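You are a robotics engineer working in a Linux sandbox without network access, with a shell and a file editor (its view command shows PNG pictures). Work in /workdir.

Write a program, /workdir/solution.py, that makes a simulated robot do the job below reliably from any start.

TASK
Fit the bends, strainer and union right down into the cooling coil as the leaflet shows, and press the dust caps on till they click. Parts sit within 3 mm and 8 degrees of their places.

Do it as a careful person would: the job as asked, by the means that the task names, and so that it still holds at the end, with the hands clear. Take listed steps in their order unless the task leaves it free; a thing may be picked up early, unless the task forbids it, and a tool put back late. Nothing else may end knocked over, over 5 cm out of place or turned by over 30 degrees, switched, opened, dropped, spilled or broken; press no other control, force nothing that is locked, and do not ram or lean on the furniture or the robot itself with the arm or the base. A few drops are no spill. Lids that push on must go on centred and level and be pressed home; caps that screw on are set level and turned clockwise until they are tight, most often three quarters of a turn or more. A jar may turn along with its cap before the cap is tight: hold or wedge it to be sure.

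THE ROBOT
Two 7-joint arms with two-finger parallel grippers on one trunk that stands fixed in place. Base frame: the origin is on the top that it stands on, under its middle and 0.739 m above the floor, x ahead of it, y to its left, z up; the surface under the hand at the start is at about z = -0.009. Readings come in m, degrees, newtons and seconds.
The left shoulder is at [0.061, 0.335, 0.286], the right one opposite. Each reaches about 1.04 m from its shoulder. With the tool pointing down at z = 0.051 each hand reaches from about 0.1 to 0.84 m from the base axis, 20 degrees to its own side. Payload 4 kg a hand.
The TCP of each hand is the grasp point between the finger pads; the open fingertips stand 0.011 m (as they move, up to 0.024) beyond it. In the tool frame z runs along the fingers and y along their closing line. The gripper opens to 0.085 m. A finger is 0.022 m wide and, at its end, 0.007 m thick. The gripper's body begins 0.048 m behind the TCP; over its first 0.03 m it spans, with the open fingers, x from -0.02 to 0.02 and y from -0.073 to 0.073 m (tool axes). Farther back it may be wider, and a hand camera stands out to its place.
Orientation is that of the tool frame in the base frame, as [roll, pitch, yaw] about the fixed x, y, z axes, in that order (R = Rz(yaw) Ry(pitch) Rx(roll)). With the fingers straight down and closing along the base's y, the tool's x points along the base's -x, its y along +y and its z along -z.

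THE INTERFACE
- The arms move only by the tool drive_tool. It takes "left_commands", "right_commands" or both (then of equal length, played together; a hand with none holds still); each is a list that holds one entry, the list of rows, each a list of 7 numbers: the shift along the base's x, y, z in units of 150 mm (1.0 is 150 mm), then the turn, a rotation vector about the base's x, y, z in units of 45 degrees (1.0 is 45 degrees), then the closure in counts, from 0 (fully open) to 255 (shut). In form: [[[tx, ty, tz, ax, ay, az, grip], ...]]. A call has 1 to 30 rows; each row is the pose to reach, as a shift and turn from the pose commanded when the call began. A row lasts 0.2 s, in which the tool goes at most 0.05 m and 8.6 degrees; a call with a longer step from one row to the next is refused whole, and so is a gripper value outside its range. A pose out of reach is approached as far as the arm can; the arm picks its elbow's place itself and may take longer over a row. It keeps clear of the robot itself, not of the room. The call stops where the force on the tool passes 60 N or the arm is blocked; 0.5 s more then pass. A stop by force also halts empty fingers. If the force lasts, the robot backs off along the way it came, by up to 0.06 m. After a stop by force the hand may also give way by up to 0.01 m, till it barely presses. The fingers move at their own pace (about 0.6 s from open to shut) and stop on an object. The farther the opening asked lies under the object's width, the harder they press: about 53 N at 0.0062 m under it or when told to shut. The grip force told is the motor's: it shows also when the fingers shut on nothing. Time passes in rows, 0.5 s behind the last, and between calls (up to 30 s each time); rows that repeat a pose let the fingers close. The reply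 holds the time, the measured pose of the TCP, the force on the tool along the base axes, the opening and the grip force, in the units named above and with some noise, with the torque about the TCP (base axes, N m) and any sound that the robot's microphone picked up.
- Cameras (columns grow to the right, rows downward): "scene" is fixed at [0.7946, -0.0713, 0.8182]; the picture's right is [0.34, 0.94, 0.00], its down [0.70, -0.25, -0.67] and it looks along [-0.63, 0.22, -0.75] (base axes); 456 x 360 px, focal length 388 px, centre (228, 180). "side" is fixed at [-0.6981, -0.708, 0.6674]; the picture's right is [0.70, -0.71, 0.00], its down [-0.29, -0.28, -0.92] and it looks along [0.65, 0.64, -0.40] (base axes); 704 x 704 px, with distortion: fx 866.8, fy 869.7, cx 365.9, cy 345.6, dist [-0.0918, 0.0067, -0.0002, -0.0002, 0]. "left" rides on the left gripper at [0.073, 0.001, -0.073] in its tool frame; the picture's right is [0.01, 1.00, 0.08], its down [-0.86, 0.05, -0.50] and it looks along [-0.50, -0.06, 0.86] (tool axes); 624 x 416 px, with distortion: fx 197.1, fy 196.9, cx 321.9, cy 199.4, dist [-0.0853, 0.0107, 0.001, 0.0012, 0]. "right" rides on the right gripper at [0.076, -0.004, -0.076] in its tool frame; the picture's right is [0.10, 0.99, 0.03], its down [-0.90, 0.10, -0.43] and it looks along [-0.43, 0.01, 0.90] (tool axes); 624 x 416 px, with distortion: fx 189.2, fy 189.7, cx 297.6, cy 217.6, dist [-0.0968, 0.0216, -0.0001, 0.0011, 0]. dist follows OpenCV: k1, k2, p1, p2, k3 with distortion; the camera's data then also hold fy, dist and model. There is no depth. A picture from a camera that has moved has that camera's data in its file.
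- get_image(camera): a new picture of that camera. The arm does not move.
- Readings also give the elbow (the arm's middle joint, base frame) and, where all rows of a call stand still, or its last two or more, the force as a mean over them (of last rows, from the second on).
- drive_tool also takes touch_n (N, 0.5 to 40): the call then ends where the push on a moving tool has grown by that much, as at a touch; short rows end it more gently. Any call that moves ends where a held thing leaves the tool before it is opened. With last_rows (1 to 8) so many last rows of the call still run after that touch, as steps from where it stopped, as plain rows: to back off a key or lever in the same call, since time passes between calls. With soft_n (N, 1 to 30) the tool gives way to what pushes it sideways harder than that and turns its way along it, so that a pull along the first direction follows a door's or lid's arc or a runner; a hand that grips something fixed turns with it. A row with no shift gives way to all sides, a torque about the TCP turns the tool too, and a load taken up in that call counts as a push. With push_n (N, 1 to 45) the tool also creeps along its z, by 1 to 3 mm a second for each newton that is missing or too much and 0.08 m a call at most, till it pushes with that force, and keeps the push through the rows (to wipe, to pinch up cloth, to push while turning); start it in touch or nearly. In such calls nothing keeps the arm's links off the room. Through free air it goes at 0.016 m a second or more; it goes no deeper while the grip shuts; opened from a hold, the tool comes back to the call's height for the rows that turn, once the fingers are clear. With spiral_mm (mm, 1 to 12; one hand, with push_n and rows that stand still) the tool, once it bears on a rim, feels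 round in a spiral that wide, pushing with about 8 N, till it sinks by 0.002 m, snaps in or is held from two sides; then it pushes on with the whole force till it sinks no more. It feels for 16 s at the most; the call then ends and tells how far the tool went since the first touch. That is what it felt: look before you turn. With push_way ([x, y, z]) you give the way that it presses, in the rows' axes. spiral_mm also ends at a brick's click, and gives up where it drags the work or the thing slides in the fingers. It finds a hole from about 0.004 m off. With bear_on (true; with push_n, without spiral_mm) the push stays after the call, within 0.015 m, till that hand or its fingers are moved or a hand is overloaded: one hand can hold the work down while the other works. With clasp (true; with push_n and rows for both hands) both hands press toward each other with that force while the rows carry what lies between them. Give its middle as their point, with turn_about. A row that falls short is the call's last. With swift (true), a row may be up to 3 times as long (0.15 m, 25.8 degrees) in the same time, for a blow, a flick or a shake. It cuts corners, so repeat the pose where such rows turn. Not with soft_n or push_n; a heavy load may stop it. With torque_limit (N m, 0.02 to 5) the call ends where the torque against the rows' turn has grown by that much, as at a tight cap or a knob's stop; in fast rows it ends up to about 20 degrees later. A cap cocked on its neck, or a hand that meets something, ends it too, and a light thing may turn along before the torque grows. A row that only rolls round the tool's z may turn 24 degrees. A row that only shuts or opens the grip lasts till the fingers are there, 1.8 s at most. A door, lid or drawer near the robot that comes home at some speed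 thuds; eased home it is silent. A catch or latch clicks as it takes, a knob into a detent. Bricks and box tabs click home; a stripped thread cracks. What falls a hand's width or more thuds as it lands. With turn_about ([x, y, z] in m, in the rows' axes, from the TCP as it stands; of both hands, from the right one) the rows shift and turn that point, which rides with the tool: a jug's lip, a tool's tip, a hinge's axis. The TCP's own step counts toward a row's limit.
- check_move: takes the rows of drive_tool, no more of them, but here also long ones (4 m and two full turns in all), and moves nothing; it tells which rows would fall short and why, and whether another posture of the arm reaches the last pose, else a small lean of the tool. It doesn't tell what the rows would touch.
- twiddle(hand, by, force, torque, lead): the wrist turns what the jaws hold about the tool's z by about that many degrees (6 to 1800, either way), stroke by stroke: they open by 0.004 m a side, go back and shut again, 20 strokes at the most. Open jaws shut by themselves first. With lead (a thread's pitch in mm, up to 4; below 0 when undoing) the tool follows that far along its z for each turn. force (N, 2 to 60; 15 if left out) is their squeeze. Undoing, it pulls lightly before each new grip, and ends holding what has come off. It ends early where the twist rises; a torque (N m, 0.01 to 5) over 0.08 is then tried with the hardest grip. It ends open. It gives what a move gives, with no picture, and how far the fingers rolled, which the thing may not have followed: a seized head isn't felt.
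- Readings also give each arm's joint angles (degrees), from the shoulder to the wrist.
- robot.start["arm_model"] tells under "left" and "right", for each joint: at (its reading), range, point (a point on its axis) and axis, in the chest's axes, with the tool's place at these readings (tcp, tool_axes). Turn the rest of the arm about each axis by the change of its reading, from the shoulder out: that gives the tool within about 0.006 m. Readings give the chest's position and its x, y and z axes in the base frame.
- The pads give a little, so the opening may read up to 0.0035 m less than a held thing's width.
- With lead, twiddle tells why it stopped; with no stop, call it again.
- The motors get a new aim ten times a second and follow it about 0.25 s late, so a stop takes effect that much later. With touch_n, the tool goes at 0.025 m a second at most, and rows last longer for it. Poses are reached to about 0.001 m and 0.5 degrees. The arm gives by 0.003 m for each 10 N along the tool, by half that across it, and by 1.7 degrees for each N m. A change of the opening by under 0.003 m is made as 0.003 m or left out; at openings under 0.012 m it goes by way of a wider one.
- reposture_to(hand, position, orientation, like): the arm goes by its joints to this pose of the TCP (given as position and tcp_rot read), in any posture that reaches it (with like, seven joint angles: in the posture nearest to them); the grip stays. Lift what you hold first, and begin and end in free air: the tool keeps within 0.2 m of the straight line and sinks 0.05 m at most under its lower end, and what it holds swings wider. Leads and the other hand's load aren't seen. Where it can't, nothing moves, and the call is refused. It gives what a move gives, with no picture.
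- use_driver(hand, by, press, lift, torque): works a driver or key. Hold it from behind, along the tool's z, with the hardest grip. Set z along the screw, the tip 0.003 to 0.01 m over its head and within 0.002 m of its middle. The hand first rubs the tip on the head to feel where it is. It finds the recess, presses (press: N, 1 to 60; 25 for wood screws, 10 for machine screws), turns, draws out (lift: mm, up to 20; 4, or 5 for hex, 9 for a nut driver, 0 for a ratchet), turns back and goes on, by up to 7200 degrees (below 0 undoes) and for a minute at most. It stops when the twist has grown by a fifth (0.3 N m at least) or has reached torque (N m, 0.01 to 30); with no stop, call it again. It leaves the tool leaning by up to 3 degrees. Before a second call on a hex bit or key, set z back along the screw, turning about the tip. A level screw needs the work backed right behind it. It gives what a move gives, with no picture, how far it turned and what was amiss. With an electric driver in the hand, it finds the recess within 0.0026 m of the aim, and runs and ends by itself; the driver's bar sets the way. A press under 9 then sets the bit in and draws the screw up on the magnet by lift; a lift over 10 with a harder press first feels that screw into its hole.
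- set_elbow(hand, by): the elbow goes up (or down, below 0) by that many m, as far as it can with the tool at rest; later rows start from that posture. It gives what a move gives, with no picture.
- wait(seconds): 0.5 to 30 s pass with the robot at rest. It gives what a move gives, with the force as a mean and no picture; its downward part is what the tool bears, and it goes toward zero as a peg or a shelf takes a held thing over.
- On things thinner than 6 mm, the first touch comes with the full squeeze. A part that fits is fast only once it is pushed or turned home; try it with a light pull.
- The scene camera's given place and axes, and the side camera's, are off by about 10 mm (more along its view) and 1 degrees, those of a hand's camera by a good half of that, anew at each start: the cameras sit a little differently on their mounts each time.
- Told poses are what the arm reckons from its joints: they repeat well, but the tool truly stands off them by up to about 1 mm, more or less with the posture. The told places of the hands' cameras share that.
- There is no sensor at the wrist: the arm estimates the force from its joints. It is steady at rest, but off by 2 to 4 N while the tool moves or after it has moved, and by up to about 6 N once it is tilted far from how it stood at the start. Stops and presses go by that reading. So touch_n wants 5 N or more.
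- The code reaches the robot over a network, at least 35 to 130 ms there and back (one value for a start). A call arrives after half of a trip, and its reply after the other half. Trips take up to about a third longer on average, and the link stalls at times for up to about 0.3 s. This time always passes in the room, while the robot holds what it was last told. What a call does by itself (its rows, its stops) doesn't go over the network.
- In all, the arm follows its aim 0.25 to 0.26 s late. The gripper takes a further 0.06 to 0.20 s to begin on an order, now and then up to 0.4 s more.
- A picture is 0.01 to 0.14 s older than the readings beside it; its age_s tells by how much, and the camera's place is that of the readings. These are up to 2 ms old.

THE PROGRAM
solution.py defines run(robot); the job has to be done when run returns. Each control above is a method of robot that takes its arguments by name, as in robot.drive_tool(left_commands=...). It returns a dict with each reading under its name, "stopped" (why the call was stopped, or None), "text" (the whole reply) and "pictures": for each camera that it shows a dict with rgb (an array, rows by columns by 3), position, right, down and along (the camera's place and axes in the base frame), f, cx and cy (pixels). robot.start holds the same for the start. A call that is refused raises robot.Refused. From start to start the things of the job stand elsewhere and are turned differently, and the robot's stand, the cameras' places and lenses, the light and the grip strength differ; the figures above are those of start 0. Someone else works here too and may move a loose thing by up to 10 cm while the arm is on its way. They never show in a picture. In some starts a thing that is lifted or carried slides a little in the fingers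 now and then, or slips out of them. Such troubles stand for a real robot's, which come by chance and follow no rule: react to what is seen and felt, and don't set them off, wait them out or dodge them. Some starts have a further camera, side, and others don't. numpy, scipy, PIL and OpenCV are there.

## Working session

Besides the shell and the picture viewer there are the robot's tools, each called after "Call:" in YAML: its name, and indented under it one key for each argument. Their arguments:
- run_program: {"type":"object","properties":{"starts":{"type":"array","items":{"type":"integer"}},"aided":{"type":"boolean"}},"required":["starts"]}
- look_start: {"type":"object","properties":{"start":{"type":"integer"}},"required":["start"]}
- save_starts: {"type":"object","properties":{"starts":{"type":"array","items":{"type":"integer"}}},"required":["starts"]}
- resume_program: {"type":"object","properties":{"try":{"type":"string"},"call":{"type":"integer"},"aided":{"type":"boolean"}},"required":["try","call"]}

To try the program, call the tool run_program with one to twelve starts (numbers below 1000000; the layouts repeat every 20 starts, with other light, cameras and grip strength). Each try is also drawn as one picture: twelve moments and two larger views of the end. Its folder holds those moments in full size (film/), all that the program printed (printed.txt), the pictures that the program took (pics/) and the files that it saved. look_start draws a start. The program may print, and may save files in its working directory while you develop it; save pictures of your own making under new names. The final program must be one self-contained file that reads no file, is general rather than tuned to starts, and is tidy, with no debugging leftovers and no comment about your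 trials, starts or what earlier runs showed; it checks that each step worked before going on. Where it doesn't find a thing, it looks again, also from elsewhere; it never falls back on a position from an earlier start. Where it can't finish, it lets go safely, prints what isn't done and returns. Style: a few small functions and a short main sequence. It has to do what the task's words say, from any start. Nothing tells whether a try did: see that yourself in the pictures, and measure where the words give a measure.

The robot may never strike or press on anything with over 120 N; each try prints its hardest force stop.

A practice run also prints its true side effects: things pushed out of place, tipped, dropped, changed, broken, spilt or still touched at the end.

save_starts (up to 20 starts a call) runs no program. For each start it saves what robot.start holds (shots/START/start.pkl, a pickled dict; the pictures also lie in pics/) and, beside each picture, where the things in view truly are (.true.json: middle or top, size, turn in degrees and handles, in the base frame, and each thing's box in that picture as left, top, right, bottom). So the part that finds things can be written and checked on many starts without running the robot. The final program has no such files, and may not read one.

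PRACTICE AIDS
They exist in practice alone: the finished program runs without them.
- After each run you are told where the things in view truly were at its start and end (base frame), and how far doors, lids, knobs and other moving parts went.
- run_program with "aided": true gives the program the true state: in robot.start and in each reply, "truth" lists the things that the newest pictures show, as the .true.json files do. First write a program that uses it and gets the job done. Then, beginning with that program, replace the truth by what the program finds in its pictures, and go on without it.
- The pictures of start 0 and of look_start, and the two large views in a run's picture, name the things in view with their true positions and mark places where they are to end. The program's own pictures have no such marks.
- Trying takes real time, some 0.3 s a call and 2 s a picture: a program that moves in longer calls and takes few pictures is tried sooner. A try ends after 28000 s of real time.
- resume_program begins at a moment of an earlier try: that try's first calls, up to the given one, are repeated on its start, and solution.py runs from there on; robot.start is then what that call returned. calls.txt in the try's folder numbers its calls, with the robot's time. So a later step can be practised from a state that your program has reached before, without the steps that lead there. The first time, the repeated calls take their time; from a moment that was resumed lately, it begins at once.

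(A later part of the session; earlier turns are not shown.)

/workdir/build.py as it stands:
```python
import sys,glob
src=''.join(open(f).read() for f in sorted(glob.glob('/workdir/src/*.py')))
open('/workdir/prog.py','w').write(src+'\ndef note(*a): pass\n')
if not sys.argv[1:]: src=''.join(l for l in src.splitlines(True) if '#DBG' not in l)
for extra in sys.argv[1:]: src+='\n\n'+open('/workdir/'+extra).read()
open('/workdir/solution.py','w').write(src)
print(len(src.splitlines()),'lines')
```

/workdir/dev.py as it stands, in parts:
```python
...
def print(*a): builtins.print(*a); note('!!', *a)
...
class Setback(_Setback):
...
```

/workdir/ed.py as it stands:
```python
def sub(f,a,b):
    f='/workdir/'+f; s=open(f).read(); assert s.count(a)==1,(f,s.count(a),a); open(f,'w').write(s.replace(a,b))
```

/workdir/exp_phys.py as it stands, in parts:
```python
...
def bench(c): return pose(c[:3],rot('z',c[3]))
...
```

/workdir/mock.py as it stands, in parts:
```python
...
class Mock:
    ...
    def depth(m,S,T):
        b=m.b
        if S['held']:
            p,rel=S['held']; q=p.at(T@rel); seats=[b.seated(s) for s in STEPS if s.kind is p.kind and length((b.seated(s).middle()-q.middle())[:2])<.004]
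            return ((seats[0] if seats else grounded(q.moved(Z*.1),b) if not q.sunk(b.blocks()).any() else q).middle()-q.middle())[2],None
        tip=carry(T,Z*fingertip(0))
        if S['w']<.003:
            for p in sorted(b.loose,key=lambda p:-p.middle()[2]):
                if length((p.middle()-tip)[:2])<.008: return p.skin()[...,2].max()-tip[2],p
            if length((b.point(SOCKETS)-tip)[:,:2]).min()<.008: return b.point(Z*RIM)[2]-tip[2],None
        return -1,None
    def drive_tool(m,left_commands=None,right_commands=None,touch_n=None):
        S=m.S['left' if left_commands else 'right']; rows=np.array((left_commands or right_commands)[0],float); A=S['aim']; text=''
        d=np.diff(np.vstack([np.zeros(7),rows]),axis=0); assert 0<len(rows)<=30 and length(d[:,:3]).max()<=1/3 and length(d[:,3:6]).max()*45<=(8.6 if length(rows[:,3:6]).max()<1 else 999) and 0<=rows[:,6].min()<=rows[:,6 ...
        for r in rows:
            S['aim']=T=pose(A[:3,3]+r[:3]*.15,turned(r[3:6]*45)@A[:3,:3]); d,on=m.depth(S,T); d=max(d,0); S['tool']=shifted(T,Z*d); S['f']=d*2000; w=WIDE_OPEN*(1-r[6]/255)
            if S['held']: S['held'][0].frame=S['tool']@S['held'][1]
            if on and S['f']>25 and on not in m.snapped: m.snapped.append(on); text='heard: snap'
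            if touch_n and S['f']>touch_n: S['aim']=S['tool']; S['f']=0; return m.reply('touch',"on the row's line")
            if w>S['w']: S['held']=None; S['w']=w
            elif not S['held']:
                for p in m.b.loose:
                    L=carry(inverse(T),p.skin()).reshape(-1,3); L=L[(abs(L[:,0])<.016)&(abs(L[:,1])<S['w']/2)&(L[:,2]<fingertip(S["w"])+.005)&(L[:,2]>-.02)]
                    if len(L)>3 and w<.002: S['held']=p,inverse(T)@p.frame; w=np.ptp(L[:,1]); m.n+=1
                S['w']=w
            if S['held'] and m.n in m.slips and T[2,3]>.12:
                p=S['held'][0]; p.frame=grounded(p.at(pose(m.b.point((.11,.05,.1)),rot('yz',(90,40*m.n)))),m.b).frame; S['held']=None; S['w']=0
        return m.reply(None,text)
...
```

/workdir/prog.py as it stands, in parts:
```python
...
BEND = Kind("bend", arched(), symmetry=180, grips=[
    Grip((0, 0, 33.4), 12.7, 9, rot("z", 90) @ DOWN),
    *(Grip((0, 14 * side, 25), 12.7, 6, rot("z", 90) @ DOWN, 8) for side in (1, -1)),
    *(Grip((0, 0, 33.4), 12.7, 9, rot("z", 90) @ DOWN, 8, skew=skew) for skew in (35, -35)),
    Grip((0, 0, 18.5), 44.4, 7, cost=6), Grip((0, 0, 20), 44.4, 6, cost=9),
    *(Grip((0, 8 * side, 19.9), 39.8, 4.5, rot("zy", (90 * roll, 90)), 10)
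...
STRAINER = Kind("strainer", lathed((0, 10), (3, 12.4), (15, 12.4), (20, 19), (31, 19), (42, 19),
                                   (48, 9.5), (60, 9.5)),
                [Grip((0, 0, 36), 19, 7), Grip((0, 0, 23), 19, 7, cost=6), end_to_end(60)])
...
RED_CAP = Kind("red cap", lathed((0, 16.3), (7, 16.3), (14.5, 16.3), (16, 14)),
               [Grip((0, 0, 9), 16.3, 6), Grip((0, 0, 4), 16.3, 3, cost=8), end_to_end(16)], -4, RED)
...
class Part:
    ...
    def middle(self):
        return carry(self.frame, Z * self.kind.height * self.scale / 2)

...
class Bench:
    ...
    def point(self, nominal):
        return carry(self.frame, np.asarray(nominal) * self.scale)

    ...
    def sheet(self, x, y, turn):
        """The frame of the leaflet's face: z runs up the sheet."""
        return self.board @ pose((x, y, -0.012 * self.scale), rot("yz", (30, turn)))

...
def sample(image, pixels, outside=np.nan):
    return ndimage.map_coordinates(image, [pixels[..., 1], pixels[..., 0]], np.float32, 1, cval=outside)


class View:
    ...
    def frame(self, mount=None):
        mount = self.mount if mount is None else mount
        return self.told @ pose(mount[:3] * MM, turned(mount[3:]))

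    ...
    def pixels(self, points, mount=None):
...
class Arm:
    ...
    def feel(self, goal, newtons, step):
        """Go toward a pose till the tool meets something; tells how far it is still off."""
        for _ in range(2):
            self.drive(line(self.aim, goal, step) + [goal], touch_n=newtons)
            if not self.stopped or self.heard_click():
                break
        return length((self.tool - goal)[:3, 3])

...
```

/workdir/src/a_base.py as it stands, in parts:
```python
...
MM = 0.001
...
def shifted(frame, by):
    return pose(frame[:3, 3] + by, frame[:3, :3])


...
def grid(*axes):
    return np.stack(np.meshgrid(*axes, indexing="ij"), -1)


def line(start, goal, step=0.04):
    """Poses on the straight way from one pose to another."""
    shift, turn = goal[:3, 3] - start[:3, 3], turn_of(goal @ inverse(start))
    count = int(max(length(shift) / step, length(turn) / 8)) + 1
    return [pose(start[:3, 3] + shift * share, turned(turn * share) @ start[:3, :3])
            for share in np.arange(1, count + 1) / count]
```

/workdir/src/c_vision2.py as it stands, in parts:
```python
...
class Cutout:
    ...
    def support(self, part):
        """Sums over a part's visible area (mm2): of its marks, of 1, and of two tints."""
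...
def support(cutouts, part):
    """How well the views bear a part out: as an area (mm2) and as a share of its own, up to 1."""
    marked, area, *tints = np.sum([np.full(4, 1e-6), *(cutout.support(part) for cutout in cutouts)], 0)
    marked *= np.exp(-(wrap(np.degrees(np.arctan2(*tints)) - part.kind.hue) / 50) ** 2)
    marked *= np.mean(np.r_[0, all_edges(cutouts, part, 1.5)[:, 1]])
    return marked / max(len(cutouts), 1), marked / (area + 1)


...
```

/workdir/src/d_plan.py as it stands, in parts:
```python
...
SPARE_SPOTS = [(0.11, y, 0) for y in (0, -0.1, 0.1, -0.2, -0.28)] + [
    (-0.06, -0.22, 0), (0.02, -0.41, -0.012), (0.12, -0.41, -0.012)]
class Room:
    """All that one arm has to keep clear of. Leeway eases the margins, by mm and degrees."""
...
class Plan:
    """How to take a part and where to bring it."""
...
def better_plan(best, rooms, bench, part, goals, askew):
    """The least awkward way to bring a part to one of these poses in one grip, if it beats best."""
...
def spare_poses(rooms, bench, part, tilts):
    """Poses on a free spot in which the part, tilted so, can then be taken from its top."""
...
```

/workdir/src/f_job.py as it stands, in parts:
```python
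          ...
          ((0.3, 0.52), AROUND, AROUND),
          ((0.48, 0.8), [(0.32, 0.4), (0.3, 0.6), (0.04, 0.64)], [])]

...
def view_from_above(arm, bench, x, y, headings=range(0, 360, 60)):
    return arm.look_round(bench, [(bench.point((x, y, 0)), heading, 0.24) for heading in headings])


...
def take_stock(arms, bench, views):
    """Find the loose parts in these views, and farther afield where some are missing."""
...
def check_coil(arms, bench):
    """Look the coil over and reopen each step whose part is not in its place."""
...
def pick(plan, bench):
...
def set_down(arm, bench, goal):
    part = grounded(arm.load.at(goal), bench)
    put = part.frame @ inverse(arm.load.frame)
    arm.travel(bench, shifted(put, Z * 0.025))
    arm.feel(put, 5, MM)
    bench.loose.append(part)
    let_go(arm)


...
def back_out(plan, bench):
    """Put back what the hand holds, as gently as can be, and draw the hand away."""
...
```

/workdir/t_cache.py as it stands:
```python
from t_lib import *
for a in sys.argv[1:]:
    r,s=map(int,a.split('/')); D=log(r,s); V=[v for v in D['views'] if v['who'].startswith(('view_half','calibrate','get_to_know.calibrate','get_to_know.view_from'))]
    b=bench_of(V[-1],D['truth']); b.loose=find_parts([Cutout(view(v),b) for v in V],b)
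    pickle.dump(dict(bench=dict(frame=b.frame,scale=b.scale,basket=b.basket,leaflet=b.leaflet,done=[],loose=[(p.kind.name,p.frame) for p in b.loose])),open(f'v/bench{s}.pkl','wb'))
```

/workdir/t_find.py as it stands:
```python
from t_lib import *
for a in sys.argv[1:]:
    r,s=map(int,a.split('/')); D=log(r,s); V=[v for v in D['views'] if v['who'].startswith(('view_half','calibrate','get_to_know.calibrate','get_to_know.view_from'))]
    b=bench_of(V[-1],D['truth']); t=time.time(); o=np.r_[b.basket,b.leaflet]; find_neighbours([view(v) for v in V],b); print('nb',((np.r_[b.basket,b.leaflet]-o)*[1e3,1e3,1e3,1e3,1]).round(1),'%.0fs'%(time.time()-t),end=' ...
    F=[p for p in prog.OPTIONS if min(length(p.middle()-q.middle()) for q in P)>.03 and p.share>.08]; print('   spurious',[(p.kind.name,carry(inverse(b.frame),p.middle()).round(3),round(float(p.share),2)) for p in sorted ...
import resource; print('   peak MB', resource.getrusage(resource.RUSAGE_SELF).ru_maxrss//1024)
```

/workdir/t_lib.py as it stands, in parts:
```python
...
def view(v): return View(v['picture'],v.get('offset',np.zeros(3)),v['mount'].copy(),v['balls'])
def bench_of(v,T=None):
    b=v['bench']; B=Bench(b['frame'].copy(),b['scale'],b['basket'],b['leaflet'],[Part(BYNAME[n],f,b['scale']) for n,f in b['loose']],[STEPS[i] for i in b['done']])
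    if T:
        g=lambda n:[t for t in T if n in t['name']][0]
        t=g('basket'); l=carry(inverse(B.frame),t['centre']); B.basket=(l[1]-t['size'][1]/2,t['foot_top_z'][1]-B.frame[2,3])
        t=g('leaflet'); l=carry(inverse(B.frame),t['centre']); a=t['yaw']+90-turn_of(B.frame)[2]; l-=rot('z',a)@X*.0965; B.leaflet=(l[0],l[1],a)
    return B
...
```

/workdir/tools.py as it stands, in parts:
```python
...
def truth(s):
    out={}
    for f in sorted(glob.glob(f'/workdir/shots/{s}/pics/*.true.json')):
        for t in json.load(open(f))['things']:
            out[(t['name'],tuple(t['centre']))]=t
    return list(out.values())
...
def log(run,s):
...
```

```bash
cd /workdir && sed -i 's/m.b.point((.11,.05,.1))/m.b.point((*eval(os.environ.get("DROP",".11,.05")),.1))/' mock.py && sed -i 's/find_parts(\(\[[^]]*\]\),b)/find_parts(\1,b,(.3,.52))/' t_cache.py t_find.py; cat > exp_far.py <<'E'
def pipe_up(arms,bench):
    for kind,spot,tilt in ((BEND,(.32,-.56,-.012),[0]),(RED_CAP,(.05,-.68,-.012),[0]),(STRAINER,(.38,-.36,-.012),[0])):
        SPARE_SPOTS[:]=[spot]; plan=Plan(cost=60)
        for part in [p for p in bench.loose if p.kind is kind]:
            rooms=[Room(a,bench,part) for a in arms]
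            plan=better_plan(plan,rooms,bench,part,np.reshape(spare_poses(rooms,bench,part,tilt),(-1,4,4)),False)
        if plan.arm:
            try: pick(plan,bench); set_down(plan.arm,bench,plan.goal)
            except Setback: back_out(plan,bench)
    views = check_coil(arms, bench)
    views += [view for arm in arms for view in view_from_above(arm, bench, 0, 0.25 * arm.side)]
    take_stock(arms, bench, views)
    print(len(bench.loose),[(p.kind.name,p.middle().round(3).tolist()) for p in bench.loose if p.middle()[1]<0])
E
python3 build.py dev.py; (DROP=.33,-.57 timeout 570 python3 mock.py 16 2 2>&1 | tail -4 | cut -c1-200 > /tmp/a.txt &) ; sleep 8; python3 build.py dev.py exp_far.py; timeout 560 python3 mock.py 9 2>&1 | tail -4 | cut -c1-400; sleep 20; cat /tmp/a.txt; grep -h '^FOUND\|^END' /tmp/mock16/out.txt /tmp/mock9/out.txt | cut -c1-60
```

```text
1615 lines
1630 lines
11 [('blue cap', [0.283, -0.22, 0.011]), ('strainer', [0.685, -0.267, 0.021]), ('union', [0.325, -0.323, 0.017]), ('bend', [0.653, -0.459, 0.011]), ('red cap', [0.417, -0.601, 0.0])]
Not done: back bend 1, back bend 2, back bend 3, cross bend, front bend 1, front bend 2, front bend 3, union, strainer, red cap, blue cap
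9 calls 200 misses [157, 196, 244, 271, 134, 173, 222, 453, 585, 760, 361]
FOUND 11 of 11 in 22 bend [205 205  11] t88 0.75; bend [491 
FOUND 9 of 10 in 18 bend [491 263  29] t0 0.96; red cap [ 20
FOUND 9 of 10 in 50 bend [205 205  11] t87 0.75; bend [491 2
FOUND 10 of 10 in 62 bend [205 205  11] t87 0.75; bend [ 595
FOUND 11 of 11 in 22 union [ 325 -323   17] t0 0.94; bend [1
FOUND 8 of 11 in 18 union [ 325 -323   17] t0 0.94; blue cap
FOUND 9 of 11 in 49 union [ 325 -323   17] t0 0.94; bend [ 6
FOUND 11 of 11 in 61 union [ 325 -323   17] t0 0.94; red cap
END real 143 s, cpu 141 s, 385 MB
```

Call:
run_program:
  starts: [307,309]
  aided: true

```text
start 307: the program ran to its end; ended at 872 s after 319 calls; force stops 0; side effects: coil inlet cap on the floor; coil inlet cap was dropped, not set down; picture: runs/026_start307/film.png
truly, at the start (base frame, m): copper return bend middle [0.214, 0.192, 0.025], turned -60.0 degrees; copper return bend middle [0.22, 0.131, 0.025], turned 101.0 degrees; copper return bend middle [0.305, 0.233, 0.025], turned 94.0 degrees; copper return bend middle [0.31, 0.161, 0.025], turned 94.0 degrees; copper return bend middle [0.353, 0.236, 0.025], turned 94.0 degrees; copper return bend middle [0.358, 0.164, 0.025], turned 94.0 degrees; copper return bend middle [0.441, 0.276, 0.025], turned 22.0 degrees; copper inlet strainer middle [0.421, -0.16, 0.035], turned -96.0 degrees; brass outlet union middle [0.371, -0.359, 0.03], turned -151.0 degrees; red dust cap middle [0.303, -0.231, 0.014], turned 11.0 degrees; blue dust cap middle [0.33, -0.341, 0.014], turned 137.0 degrees; small cooling coil middle [0.333, -0.045, 0.054], turned -86.0 degrees; coil job board middle [0.361, -0.043, 0.007], turned -86.0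 degrees; coil leaflet middle [0.624, -0.072, 0.127], turned -89.0 degrees; blue shirt middle [0.323, 0.437, 0.042], its own corners (two of the hem, then the upper outer ends) [[0.337, 0.344, 0.002], [0.304, 0.447, 0.0], [0.457, 0.365, 0.01], [0.268, 0.365, -0.001]], the middle of its top edge [0.348, 0.55, 0.003], 12% lying open
truly, at the end (base frame, m): copper return bend middle [0.214, 0.192, 0.025], turned -60.0 degrees; copper return bend middle [0.22, 0.131, 0.025], turned 101.0 degrees; copper return bend middle [0.305, 0.233, 0.025], turned 94.0 degrees; copper return bend middle [0.31, 0.161, 0.025], turned 94.0 degrees; copper return bend middle [0.353, 0.236, 0.025], turned 94.0 degrees; copper return bend middle [0.673, -0.561, 0.013], turned -60.0 degrees; copper return bend middle [0.441, 0.276, 0.025], turned 22.0 degrees; copper inlet strainer middle [0.719, -0.367, 0.023], turned -130.0 degrees; brass outlet union middle [0.371, -0.359, 0.03], turned -151.0 degrees; red dust cap middle [0.422, -0.693, -0.728], turned -2.0 degrees; blue dust cap middle [0.33, -0.341, 0.014], turned 137.0 degrees; blue shirt middle [0.323, 0.437, 0.042], its own corners (two of the hem, then the upper outer ends) [[0.337, 0.344, 0.002], [0.304, 0.447, 0.0], [0.457, 0.365, 0.01], [0.268, 0.365, -0.001]], the middle of its top edge [0.348, 0.55, 0.003], 12% lying open; washing basket middle [0.345, 0.447, 0.035], turned 4.0 degrees
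10 [('blue cap', [0.33, -0.341, 0.014]), ('union', [0.371, -0.358, 0.03]), ('strainer', [0.719, -0.366, 0.023]), ('bend', [0.673, -0.561, 0.013])]
Not done: back bend 1, back bend 2, back bend 3, cross bend, front bend 1, front bend 2, front bend 3, union, strainer, red cap, blue cap

start 309: the program ran to its end; ended at 792 s after 299 calls; force stops 0; side effects: coil inlet cap on the floor; coil inlet cap was dropped, not set down; picture: runs/026_start309/film.png
truly, at the start (base frame, m): copper return bend middle [0.207, 0.284, 0.023], turned 97.0 degrees; copper return bend middle [0.19, 0.15, 0.023], turned 101.0 degrees; copper return bend middle [0.253, 0.289, 0.023], turned 97.0 degrees; copper return bend middle [0.261, 0.22, 0.023], turned 97.0 degrees; copper return bend middle [0.3, 0.294, 0.023], turned 97.0 degrees; copper return bend middle [0.308, 0.225, 0.023], turned 97.0 degrees; copper return bend middle [0.346, 0.3, 0.023], turned 97.0 degrees; copper inlet strainer middle [0.335, -0.175, 0.032], turned 129.0 degrees; brass outlet union middle [0.325, -0.323, 0.017], turned 21.0 degrees; red dust cap middle [0.244, -0.146, 0.012], turned 129.0 degrees; blue dust cap middle [0.283, -0.22, 0.012], turned 134.0 degrees; small cooling coil middle [0.293, 0.022, 0.051], turned -83.0 degrees; coil job board middle [0.321, 0.025, 0.005], turned -83.0 degrees; coil leaflet middle [0.596, 0.056, 0.126], turned -84.0 degrees; blue shirt middle [0.259, 0.503, 0.041], its own corners (two of the hem, then the upper outer ends) [[0.277, 0.411, 0.001], [0.239, 0.511, -0.001], [0.396, 0.438, 0.009], [0.207, 0.427, -0.001]], the middle of its top edge [0.278, 0.616, 0.002], 12% lying open; washing basket middle [0.28, 0.514, 0.039],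 turned 7.0 degrees
truly, at the end (base frame, m): copper return bend middle [0.207, 0.284, 0.023], turned 97.0 degrees; copper return bend middle [0.19, 0.15, 0.023], turned 101.0 degrees; copper return bend middle [0.253, 0.289, 0.023], turned 97.0 degrees; copper return bend middle [0.261, 0.22, 0.023], turned 97.0 degrees; copper return bend middle [0.3, 0.294, 0.023], turned 97.0 degrees; copper return bend middle [0.308, 0.225, 0.023], turned 97.0 degrees; copper return bend middle [0.647, -0.461, 0.012], turned -60.0 degrees; copper inlet strainer middle [0.681, -0.271, 0.021], turned 38.0 degrees; brass outlet union middle [0.325, -0.323, 0.017], turned 21.0 degrees; red dust cap middle [0.411, -0.6, -0.729], turned -18.0 degrees; blue dust cap middle [0.283, -0.22, 0.012], turned 134.0 degrees; blue shirt middle [0.259, 0.503, 0.041], its own corners (two of the hem, then the upper outer ends) [[0.277, 0.411, 0.001], [0.239, 0.511, -0.001], [0.396, 0.438, 0.009], [0.207, 0.427, -0.001]], the middle of its top edge [0.278, 0.616, 0.002], 12% lying open; washing basket middle [0.28, 0.514, 0.039], turned 7.0 degrees
10 [('blue cap', [0.283, -0.22, 0.012]), ('strainer', [0.682, -0.271, 0.021]), ('union', [0.326, -0.322, 0.017]), ('bend', [0.647, -0.46, 0.012])]
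Not done: back bend 1, back bend 2, back bend 3, cross bend, front bend 1, front bend 2, front bend 3, union, strainer, red cap, blue cap
```

```bash
cd /workdir && cat /tmp/a.txt; grep -h '^FOUND\|^END\|SETBACK' runs/026_*/out.txt | cut -c1-70; python3 build.py dev.py
```

```text
back bend 2: the part slipped out of the fingers; looking again
All parts are fitted.
16 calls 538 misses [0, 0, 0, 0, 0, 0, 0, 0, 0, 0, 0]
FOUND 11 of 11 in 22 bend [214 193  25] t0 0.59; bend [220 133  25] t0
FOUND 8 of 11 in 18 bend [214 193  25] t0 0.55; bend [220 132  25] t0 
FOUND 9 of 11 in 50 bend [ 674 -560   13] t0 0.48; bend [214 193  25] 
FOUND 10 of 11 in 61 bend [ 673 -560   17] t11 0.45; strainer [ 719 -3
END real 863 s, cpu 151 s, 366 MB
FOUND 11 of 11 in 22 union [ 325 -323   17] t0 0.67; bend [191 150  23
FOUND 8 of 11 in 18 union [ 325 -323   17] t0 0.66; bend [191 150  23]
FOUND 9 of 11 in 49 union [ 326 -322   17] t0 0.58; bend [ 647 -460   
FOUND 10 of 11 in 61 union [ 326 -322   17] t0 0.63; bend [ 647 -460  
END real 792 s, cpu 124 s, 367 MB
1615 lines
```

```bash
cd /workdir && cat > t_edge.py <<'E'
from t_lib import *
ims=[]
ys=[(round([t for t in truth(s) if 'small cool' in t['name']][0]['centre'][1],3),s) for s in range(20)]; print(sorted(ys)[:6])
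for r,s in ((22,311),(22,307),(22,309),(21,201),(21,205),(21,213),(20,108),(20,118)):
    f=open(f'runs/{r:03d}_start{s}/log.pkl','rb'); pickle.load(f); V=[pickle.load(f) for _ in range(12)][6:]; b=bench_of(V[-1])
    P=grid(np.arange(.8,0,-.0028),np.arange(0,-.84,-.0028),[b.frame[2,3]-.012])[:,:,0]
    S=np.array([np.dstack([sample(v['picture']['rgb'][...,c].astype(np.float32),view(v).pixels(P)) for c in range(3)]) for v in V])
    im=np.ascontiguousarray(np.uint8(np.nan_to_num(np.nanpercentile(S,75,0))))
    px=lambda p:(int(-p[1]/.0028),int((.8-p[0])/.0028))
    for p in b.point(SPARE_SPOTS): cv2.circle(im,px(p),4,(0,255,0),1)
    cv2.line(im,px((0,-.6)),px((.1,-.6)),(255,0,0)); cv2.line(im,px((.7,-.6)),px((.8,-.6)),(255,0,0)); ims.append(im)
sheet(ims,4,'v/a.png')
E
python3 t_edge.py
```

```text
[(-0.063, 11), (-0.056, 10), (-0.045, 7), (-0.031, 8), (-0.018, 15), (-0.016, 18)]
```

View /workdir/v/a.png

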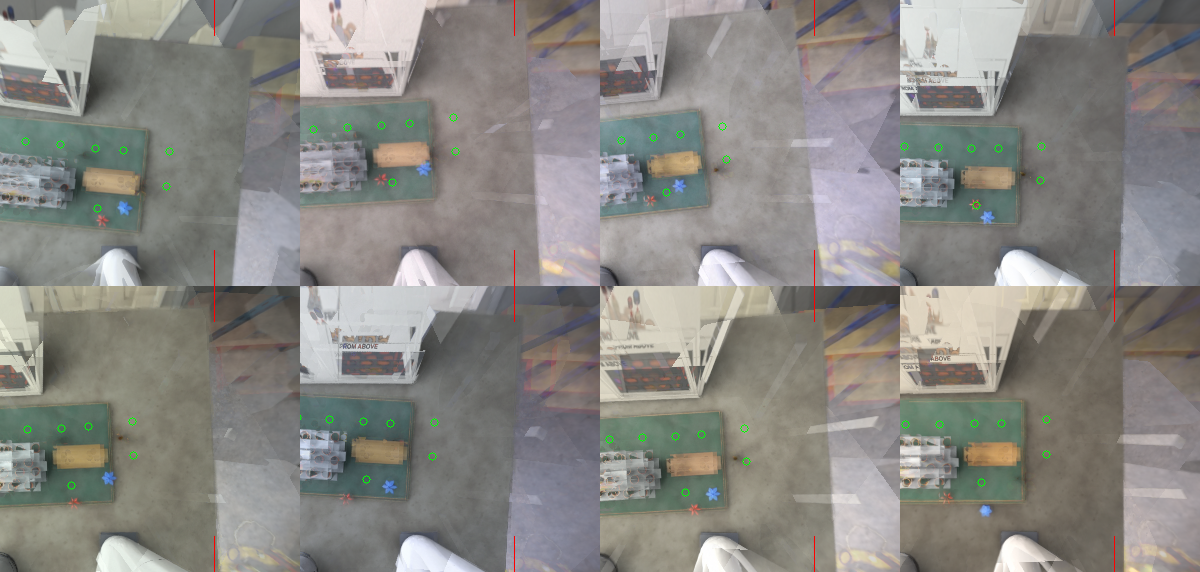

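```bash
cd /workdir && python3 - <<'E'
from ed import sub
f='src/f_job.py'
sub(f,'((0.48, 0.8), [(0.32, 0.4), (0.3, 0.6), (0.04, 0.64)], [])','((0.45, 0.63), [(0.32, 0.38), (0.3, 0.55), (0.02, 0.56)], [])')
sub(f,'''    arm.feel(put, 5, MM)
    bench.loose.append(part)
''','''    arm.feel(shifted(put, -Z * 0.012), 5, MM)
    if not arm.stopped:
        raise Setback(f"nothing bears the {part.kind.name} there")
    bench.loose.append(part)
''')
E
python3 build.py dev.py
grep -h 'set_down.feel' runs/022_*/out.txt | sed -E 's/"(right|left) joints[^"]*",?//; s/pipe_up.bring.//; s/ q \[[^]]*\]//' | cut -c1-130 | head -12; (timeout 570 python3 mock.py 1 2>&1 | tail -3 | cut -c1-200 > /tmp/a.txt & timeout 570 python3 mock.py 6 12 2>&1 | tail -3 | cut -c1-200; wait); cat /tmp/a.txt
```

```text
1617 lines
  #407 1001.3 l set_down.feel.drive.command [ 449.7 -229.3   32.9] f [-0.8 -1.1  0.3] w 0.0156 []
  #346 875.0 r set_down.feel.drive.command [ 312.6 -393.9   23.2] f [-0.2  1.   1.9] w 0.0115 []
  #376 939.7 r set_down.feel.drive.command [ 416.7 -392.1   22.8] f [-1.2  0.4  3.5] w 0.0412 []
  #428 1065.2 r set_down.feel.drive.command [ 310.9 -389.8   23.6] f [-1.3 -0.5 -0.3] w 0.0396 [ "stopped in row 26 (right hand): 
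  #429 1066.5 r set_down.feel.drive.command [ 311.  -389.9   23.6] f [-1.1 -0.3 -0.3] w 0.0396 [ "stopped in row 3 (right hand): t
  #602 1318.2 r back_out.set_down.feel.drive.command [ 296.  -389.9   25.5] f [-1.4  0.5  0.7] w 0.0436 [ "stopped in row 24 (righ
  #603 1319.5 r back_out.set_down.feel.drive.command [ 296.  -389.9   25.5] f [-0.8  0.4  0.8] w 0.0436 [ "stopped in row 4 (right
  #954 2000.2 r back_out.set_down.feel.drive.command [ 297.1 -389.2   23.3] f [0.1 0.3 2.2] w 0.0439 [ "stopped in row 25 (right h
  #955 2001.3 r back_out.set_down.feel.drive.command [ 297.1 -389.2   23.3] f [-0.1  0.   5.2] w 0.0439 []
  #1536 3278.1 r back_out.set_down.feel.drive.command [ 362.6 -472.3   23.3] f [-1.3 -0.4  3.6] w 0.0436 []
  #1934 4262.7 l set_down.feel.drive.command [ 396.5 -178.6   33.9] f [-0.2 -0.9  1.4] w 0.0392 []
  #353 890.9 r set_down.feel.drive.command [ 330.8 -250.3   25.1] f [1.  1.6 1.7] w 0.012 []
All parts are fitted.
1 calls 425 misses [0, 0, 0, 0, 0, 0, 0, 0, 0, 0, 0]
```

```bash
cd /workdir && grep -v '^  #\|^absent\|^top\|^press 0.0 0.0' /tmp/mock6/out.txt | cut -c1-150 | tail -32
```

```text
FOUND 4 of 5 in 50 red cap [ 168 -131    3] t90 0.97; blue cap [ 179 -178    3] t0 0.97; union [ 362 -246   30] t0 0.94; strainer [ 317 -149   35] t0 
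examine red cap 3 [-0.7  0.3 -0.1] 0 0.66
examine blue cap 3 [ 0.   0.1 -0. ] 0 0.94
FOUND 4 of 5 in 62 red cap [ 168 -131    3] t90 0.97; blue cap [ 179 -178    3] t0 0.97; union [ 362 -246   30] t0 0.94; strainer [ 317 -149   35] t0 
examine red cap 3 [-0.7  0.3 -0.1] 0 0.66
examine blue cap 3 [-0.1 -0.  -0. ] 0 0.95
SETBACK no bend is to be seen pipe_up.bring.plan_step.plan_step
!! front bend 3: no bend is to be seen; looking again
crooked []
FOUND 4 of 5 in 18 red cap [ 167 -131    3] t90 0.97; blue cap [ 179 -178    3] t0 0.93; union [ 362 -246   30] t0 0.94; strainer [ 317 -149   35] t0 
examine red cap 3 [-0.8  0.6 -0.1] 0 0.65
examine blue cap 3 [-0.3 -0.1 -0. ] 0 0.93
FOUND 4 of 5 in 50 red cap [ 168 -131    3] t90 0.97; blue cap [ 179 -178    3] t0 0.97; union [ 362 -246   30] t0 0.94; strainer [ 317 -149   35] t0 
examine red cap 3 [-0.7  0.3 -0.1] 0 0.66
examine blue cap 3 [-0.2 -0.  -0. ] 0 0.94
FOUND 4 of 5 in 62 red cap [ 168 -131    3] t90 0.97; blue cap [ 179 -178    3] t180 0.97; union [ 362 -246   30] t0 0.94; strainer [ 317 -149   35] t
examine red cap 3 [-0.7  0.3 -0.1] 0 0.66
examine blue cap 3 [-0.3 -0.2  0. ] 0 0.94
SETBACK no bend is to be seen pipe_up.bring.plan_step.plan_step
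!! front bend 3: no bend is to be seen; looking again
crooked []
FOUND 4 of 5 in 18 red cap [ 168 -131    3] t90 0.97; blue cap [ 179 -178    3] t0 0.94; union [ 362 -246   30] t0 0.94; strainer [ 317 -149   35] t0 
examine red cap 3 [-1.   0.7 -0.1] 0 0.63
examine blue cap 3 [ 0.   0.1 -0. ] 0 0.94
FOUND 4 of 5 in 50 red cap [ 168 -131    3] t90 0.97; blue cap [ 179 -178    3] t0 0.97; union [ 362 -246   30] t0 0.94; strainer [ 317 -149   35] t0 
examine red cap 3 [-0.7  0.6 -0.1] 0 0.65
examine blue cap 3 [-0.1 -0.  -0. ] 0 0.95
FOUND 4 of 5 in 62 red cap [ 168 -131    3] t90 0.97; blue cap [ 179 -178    3] t0 0.97; union [ 362 -246   30] t0 0.94; strainer [ 317 -149   35] t0 
examine red cap 3 [-0.7  0.6 -0.1] 0 0.65
examine blue cap 3 [-0.1 -0.  -0. ] 0 0.95
SETBACK no bend is to be seen pipe_up.bring.plan_step.plan_step
!! front bend 3: no bend is to be seen; looking again
```

```bash
cd /workdir && n=$(grep -n SETBACK /tmp/mock6/out.txt | head -1 | cut -d: -f1); head -$((n+75)) /tmp/mock6/out.txt | grep -v 'look_round\|^absent\|^top\|^press 0.0 0.0' | sed -E 's/pipe_up.bring.//; s/ q \[[^]]*\]//' | cut -c1-150 | tail -32
```

```text
  #241 180.0 r pick.feel.drive.command [121.7 146.9  21.7] f [0 0 0] w 0.026061176470588237 ['']
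  #242 181.0 r pick.set_fingers.drive.command [121.7 146.9  21.7] f [0. 0. 0.] w 0.013637301745368757 ['']
  #243 182.0 r pick.feel.drive.command [121.7 146.9  46.7] f [0 0 0] w 0.013637301745368757 ['']
  #244 183.0 r set_down.travel.move.drive.command [ 420.  -304.6   46.7] f [0 0 0] w 0.013637301745368757 ['']
  #245 184.0 r set_down.feel.drive.command [ 420.  -304.6   21.7] f [0 0 0] w 0.013637301745368757 ["on the row's line"]
  #246 185.0 r set_down.feel.drive.command [ 420.  -304.6   21.7] f [0 0 0] w 0.013637301745368757 ["on the row's line"]
  #247 186.0 r set_down.let_go.set_fingers.drive.command [ 420.  -304.6   21.7] f [0 0 0] w 0.02071529411764706 ['']
  #248 187.0 r set_down.let_go.move.drive.command [ 420.  -304.6   71.7] f [0 0 0] w 0.02071529411764706 ['']
PLAN front bend 3 right staging cost 20.6 lean 45 45 [ 0.4268 -0.3225  0.0013] tilt 90 w 0.0416 c 9.0 0 0.8s
examine bend 4 [ 0.1 -0.   0. ] 90 0.77
PLAN front bend 3 right staging cost 20.6 lean 45 45 [ 0.4269 -0.3225  0.0013] tilt 90 w 0.0416 c 9.0 0 0.8s
  #266 201.0 r pick.set_fingers.drive.command [ 396.2 -291.9   71.3] f [0 0 0] w 0.0554635294117647 ['']
  #267 202.0 r pick.travel.move.drive.command [ 396.2 -291.9  100. ] f [0 0 0] w 0.0554635294117647 ['']
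  #268 203.0 r pick.travel.swing.command [ 406.2 -359.4  100. ] f [0 0 0] w 0.0554635294117647 ['']
  #269 204.0 r pick.travel.move.drive.command [ 406.2 -359.4   55.4] f [0 0 0] w 0.0554635294117647 ['']
  #270 picture 65 pick
  #271 205.0 r pick.feel.drive.command [ 423.5 -328.6   20.1] f [0 0 0] w 0.0554635294117647 ['']
  #272 206.0 r pick.set_fingers.drive.command [ 423.5 -328.6   20.1] f [0 0 0] w 0.04166060910760172 ['']
  #273 207.0 r pick.feel.drive.command [ 423.5 -328.6   45.1] f [0 0 0] w 0.04166060910760172 ['']
  #274 208.0 r set_down.travel.move.drive.command [ 459.6 -149.3   99.7] f [0 0 0] w 0.04166060910760172 ['']
  #275 209.0 r set_down.travel.move.drive.command [394.2  43.2  57.1] f [0 0 0] w 0.04166060910760172 ['']
  #276 210.0 r set_down.feel.drive.command [394.2  43.2  27.9] f [0. 0. 0.] w 0.04166060910760172 ['']
  #277 211.0 r set_down.feel.drive.command [394.2  43.2  20.1] f [0. 0. 0.] w 0.04166060910760172 ['']
SETBACK nothing bears the bend there set_down
SETBACK no free way for the right arm back_out.set_down.travel
  #278 212.0 r back_out.feel.drive.command [394.2  43.2   0. ] f [0. 0. 0.] w 0.04166060910760172 ['']
  #279 213.0 r back_out.let_go.set_fingers.drive.command [394.2  43.2   0. ] f [0 0 0] w 0.04878117647058823 ['']
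  #280 214.0 r back_out.let_go.move.drive.command [411.8  12.6  35.4] f [0 0 0] w 0.04878117647058823 ['']
!! front bend 3: nothing bears the bend there; looking again
crooked []
FOUND 4 of 5 in 18 red cap [ 167 -131    3] t90 0.97; blue cap [ 179 -178    3] t0 0.94; union [ 362 -246   30] t0 0.94; strainer [ 317 -149   35] t0 
examine red cap 3 [-0.5  0.5 -0.1] 0 0.67
```

```bash
cd /workdir && sed -i 's/if not q.sunk(b.blocks()).any() else q/if not q.sunk(b.blocks()[3:]).any() else q/' mock.py && (timeout 570 python3 mock.py 19 11 2>&1 | tail -3 | cut -c1-200 > /tmp/a.txt & timeout 570 python3 mock.py 6 12 2>&1 | tail -3 | cut -c1-200; wait); cat /tmp/a.txt
```

```text
red cap: the fingers missed the red cap; looking again
All parts are fitted.
6 calls 611 misses [0, 0, 0, 0, 0, 0, 0, 0, 0, 1, 1]
blue cap: the fingers missed the blue cap; looking again
All parts are fitted.
19 calls 668 misses [0, 0, 0, 0, 0, 0, 0, 0, 0, 0, 1]
```

```bash
cd /workdir && python3 build.py dev.py && tail -5 solution.py | cut -c1-100; rm -rf runs/01[0-8]_*/log.pkl; df -h /workdir | tail -1
```

```text
1617 lines
    _T['start'] = robot.start.get('truth'); _T['robot'] = robot; t = time.time(); pickle.dump(dict(s
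    try: _run(_Robot(robot))
    except BaseException: note(traceback.format_exc()); builtins.print(traceback.format_exc()[-400:]
    finally:
        import resource; note('END real %.0f s, cpu %.0f s, %d MB' % (time.time() - t, time.process_
/dev/vda        252G   19G   63G  24% /
```

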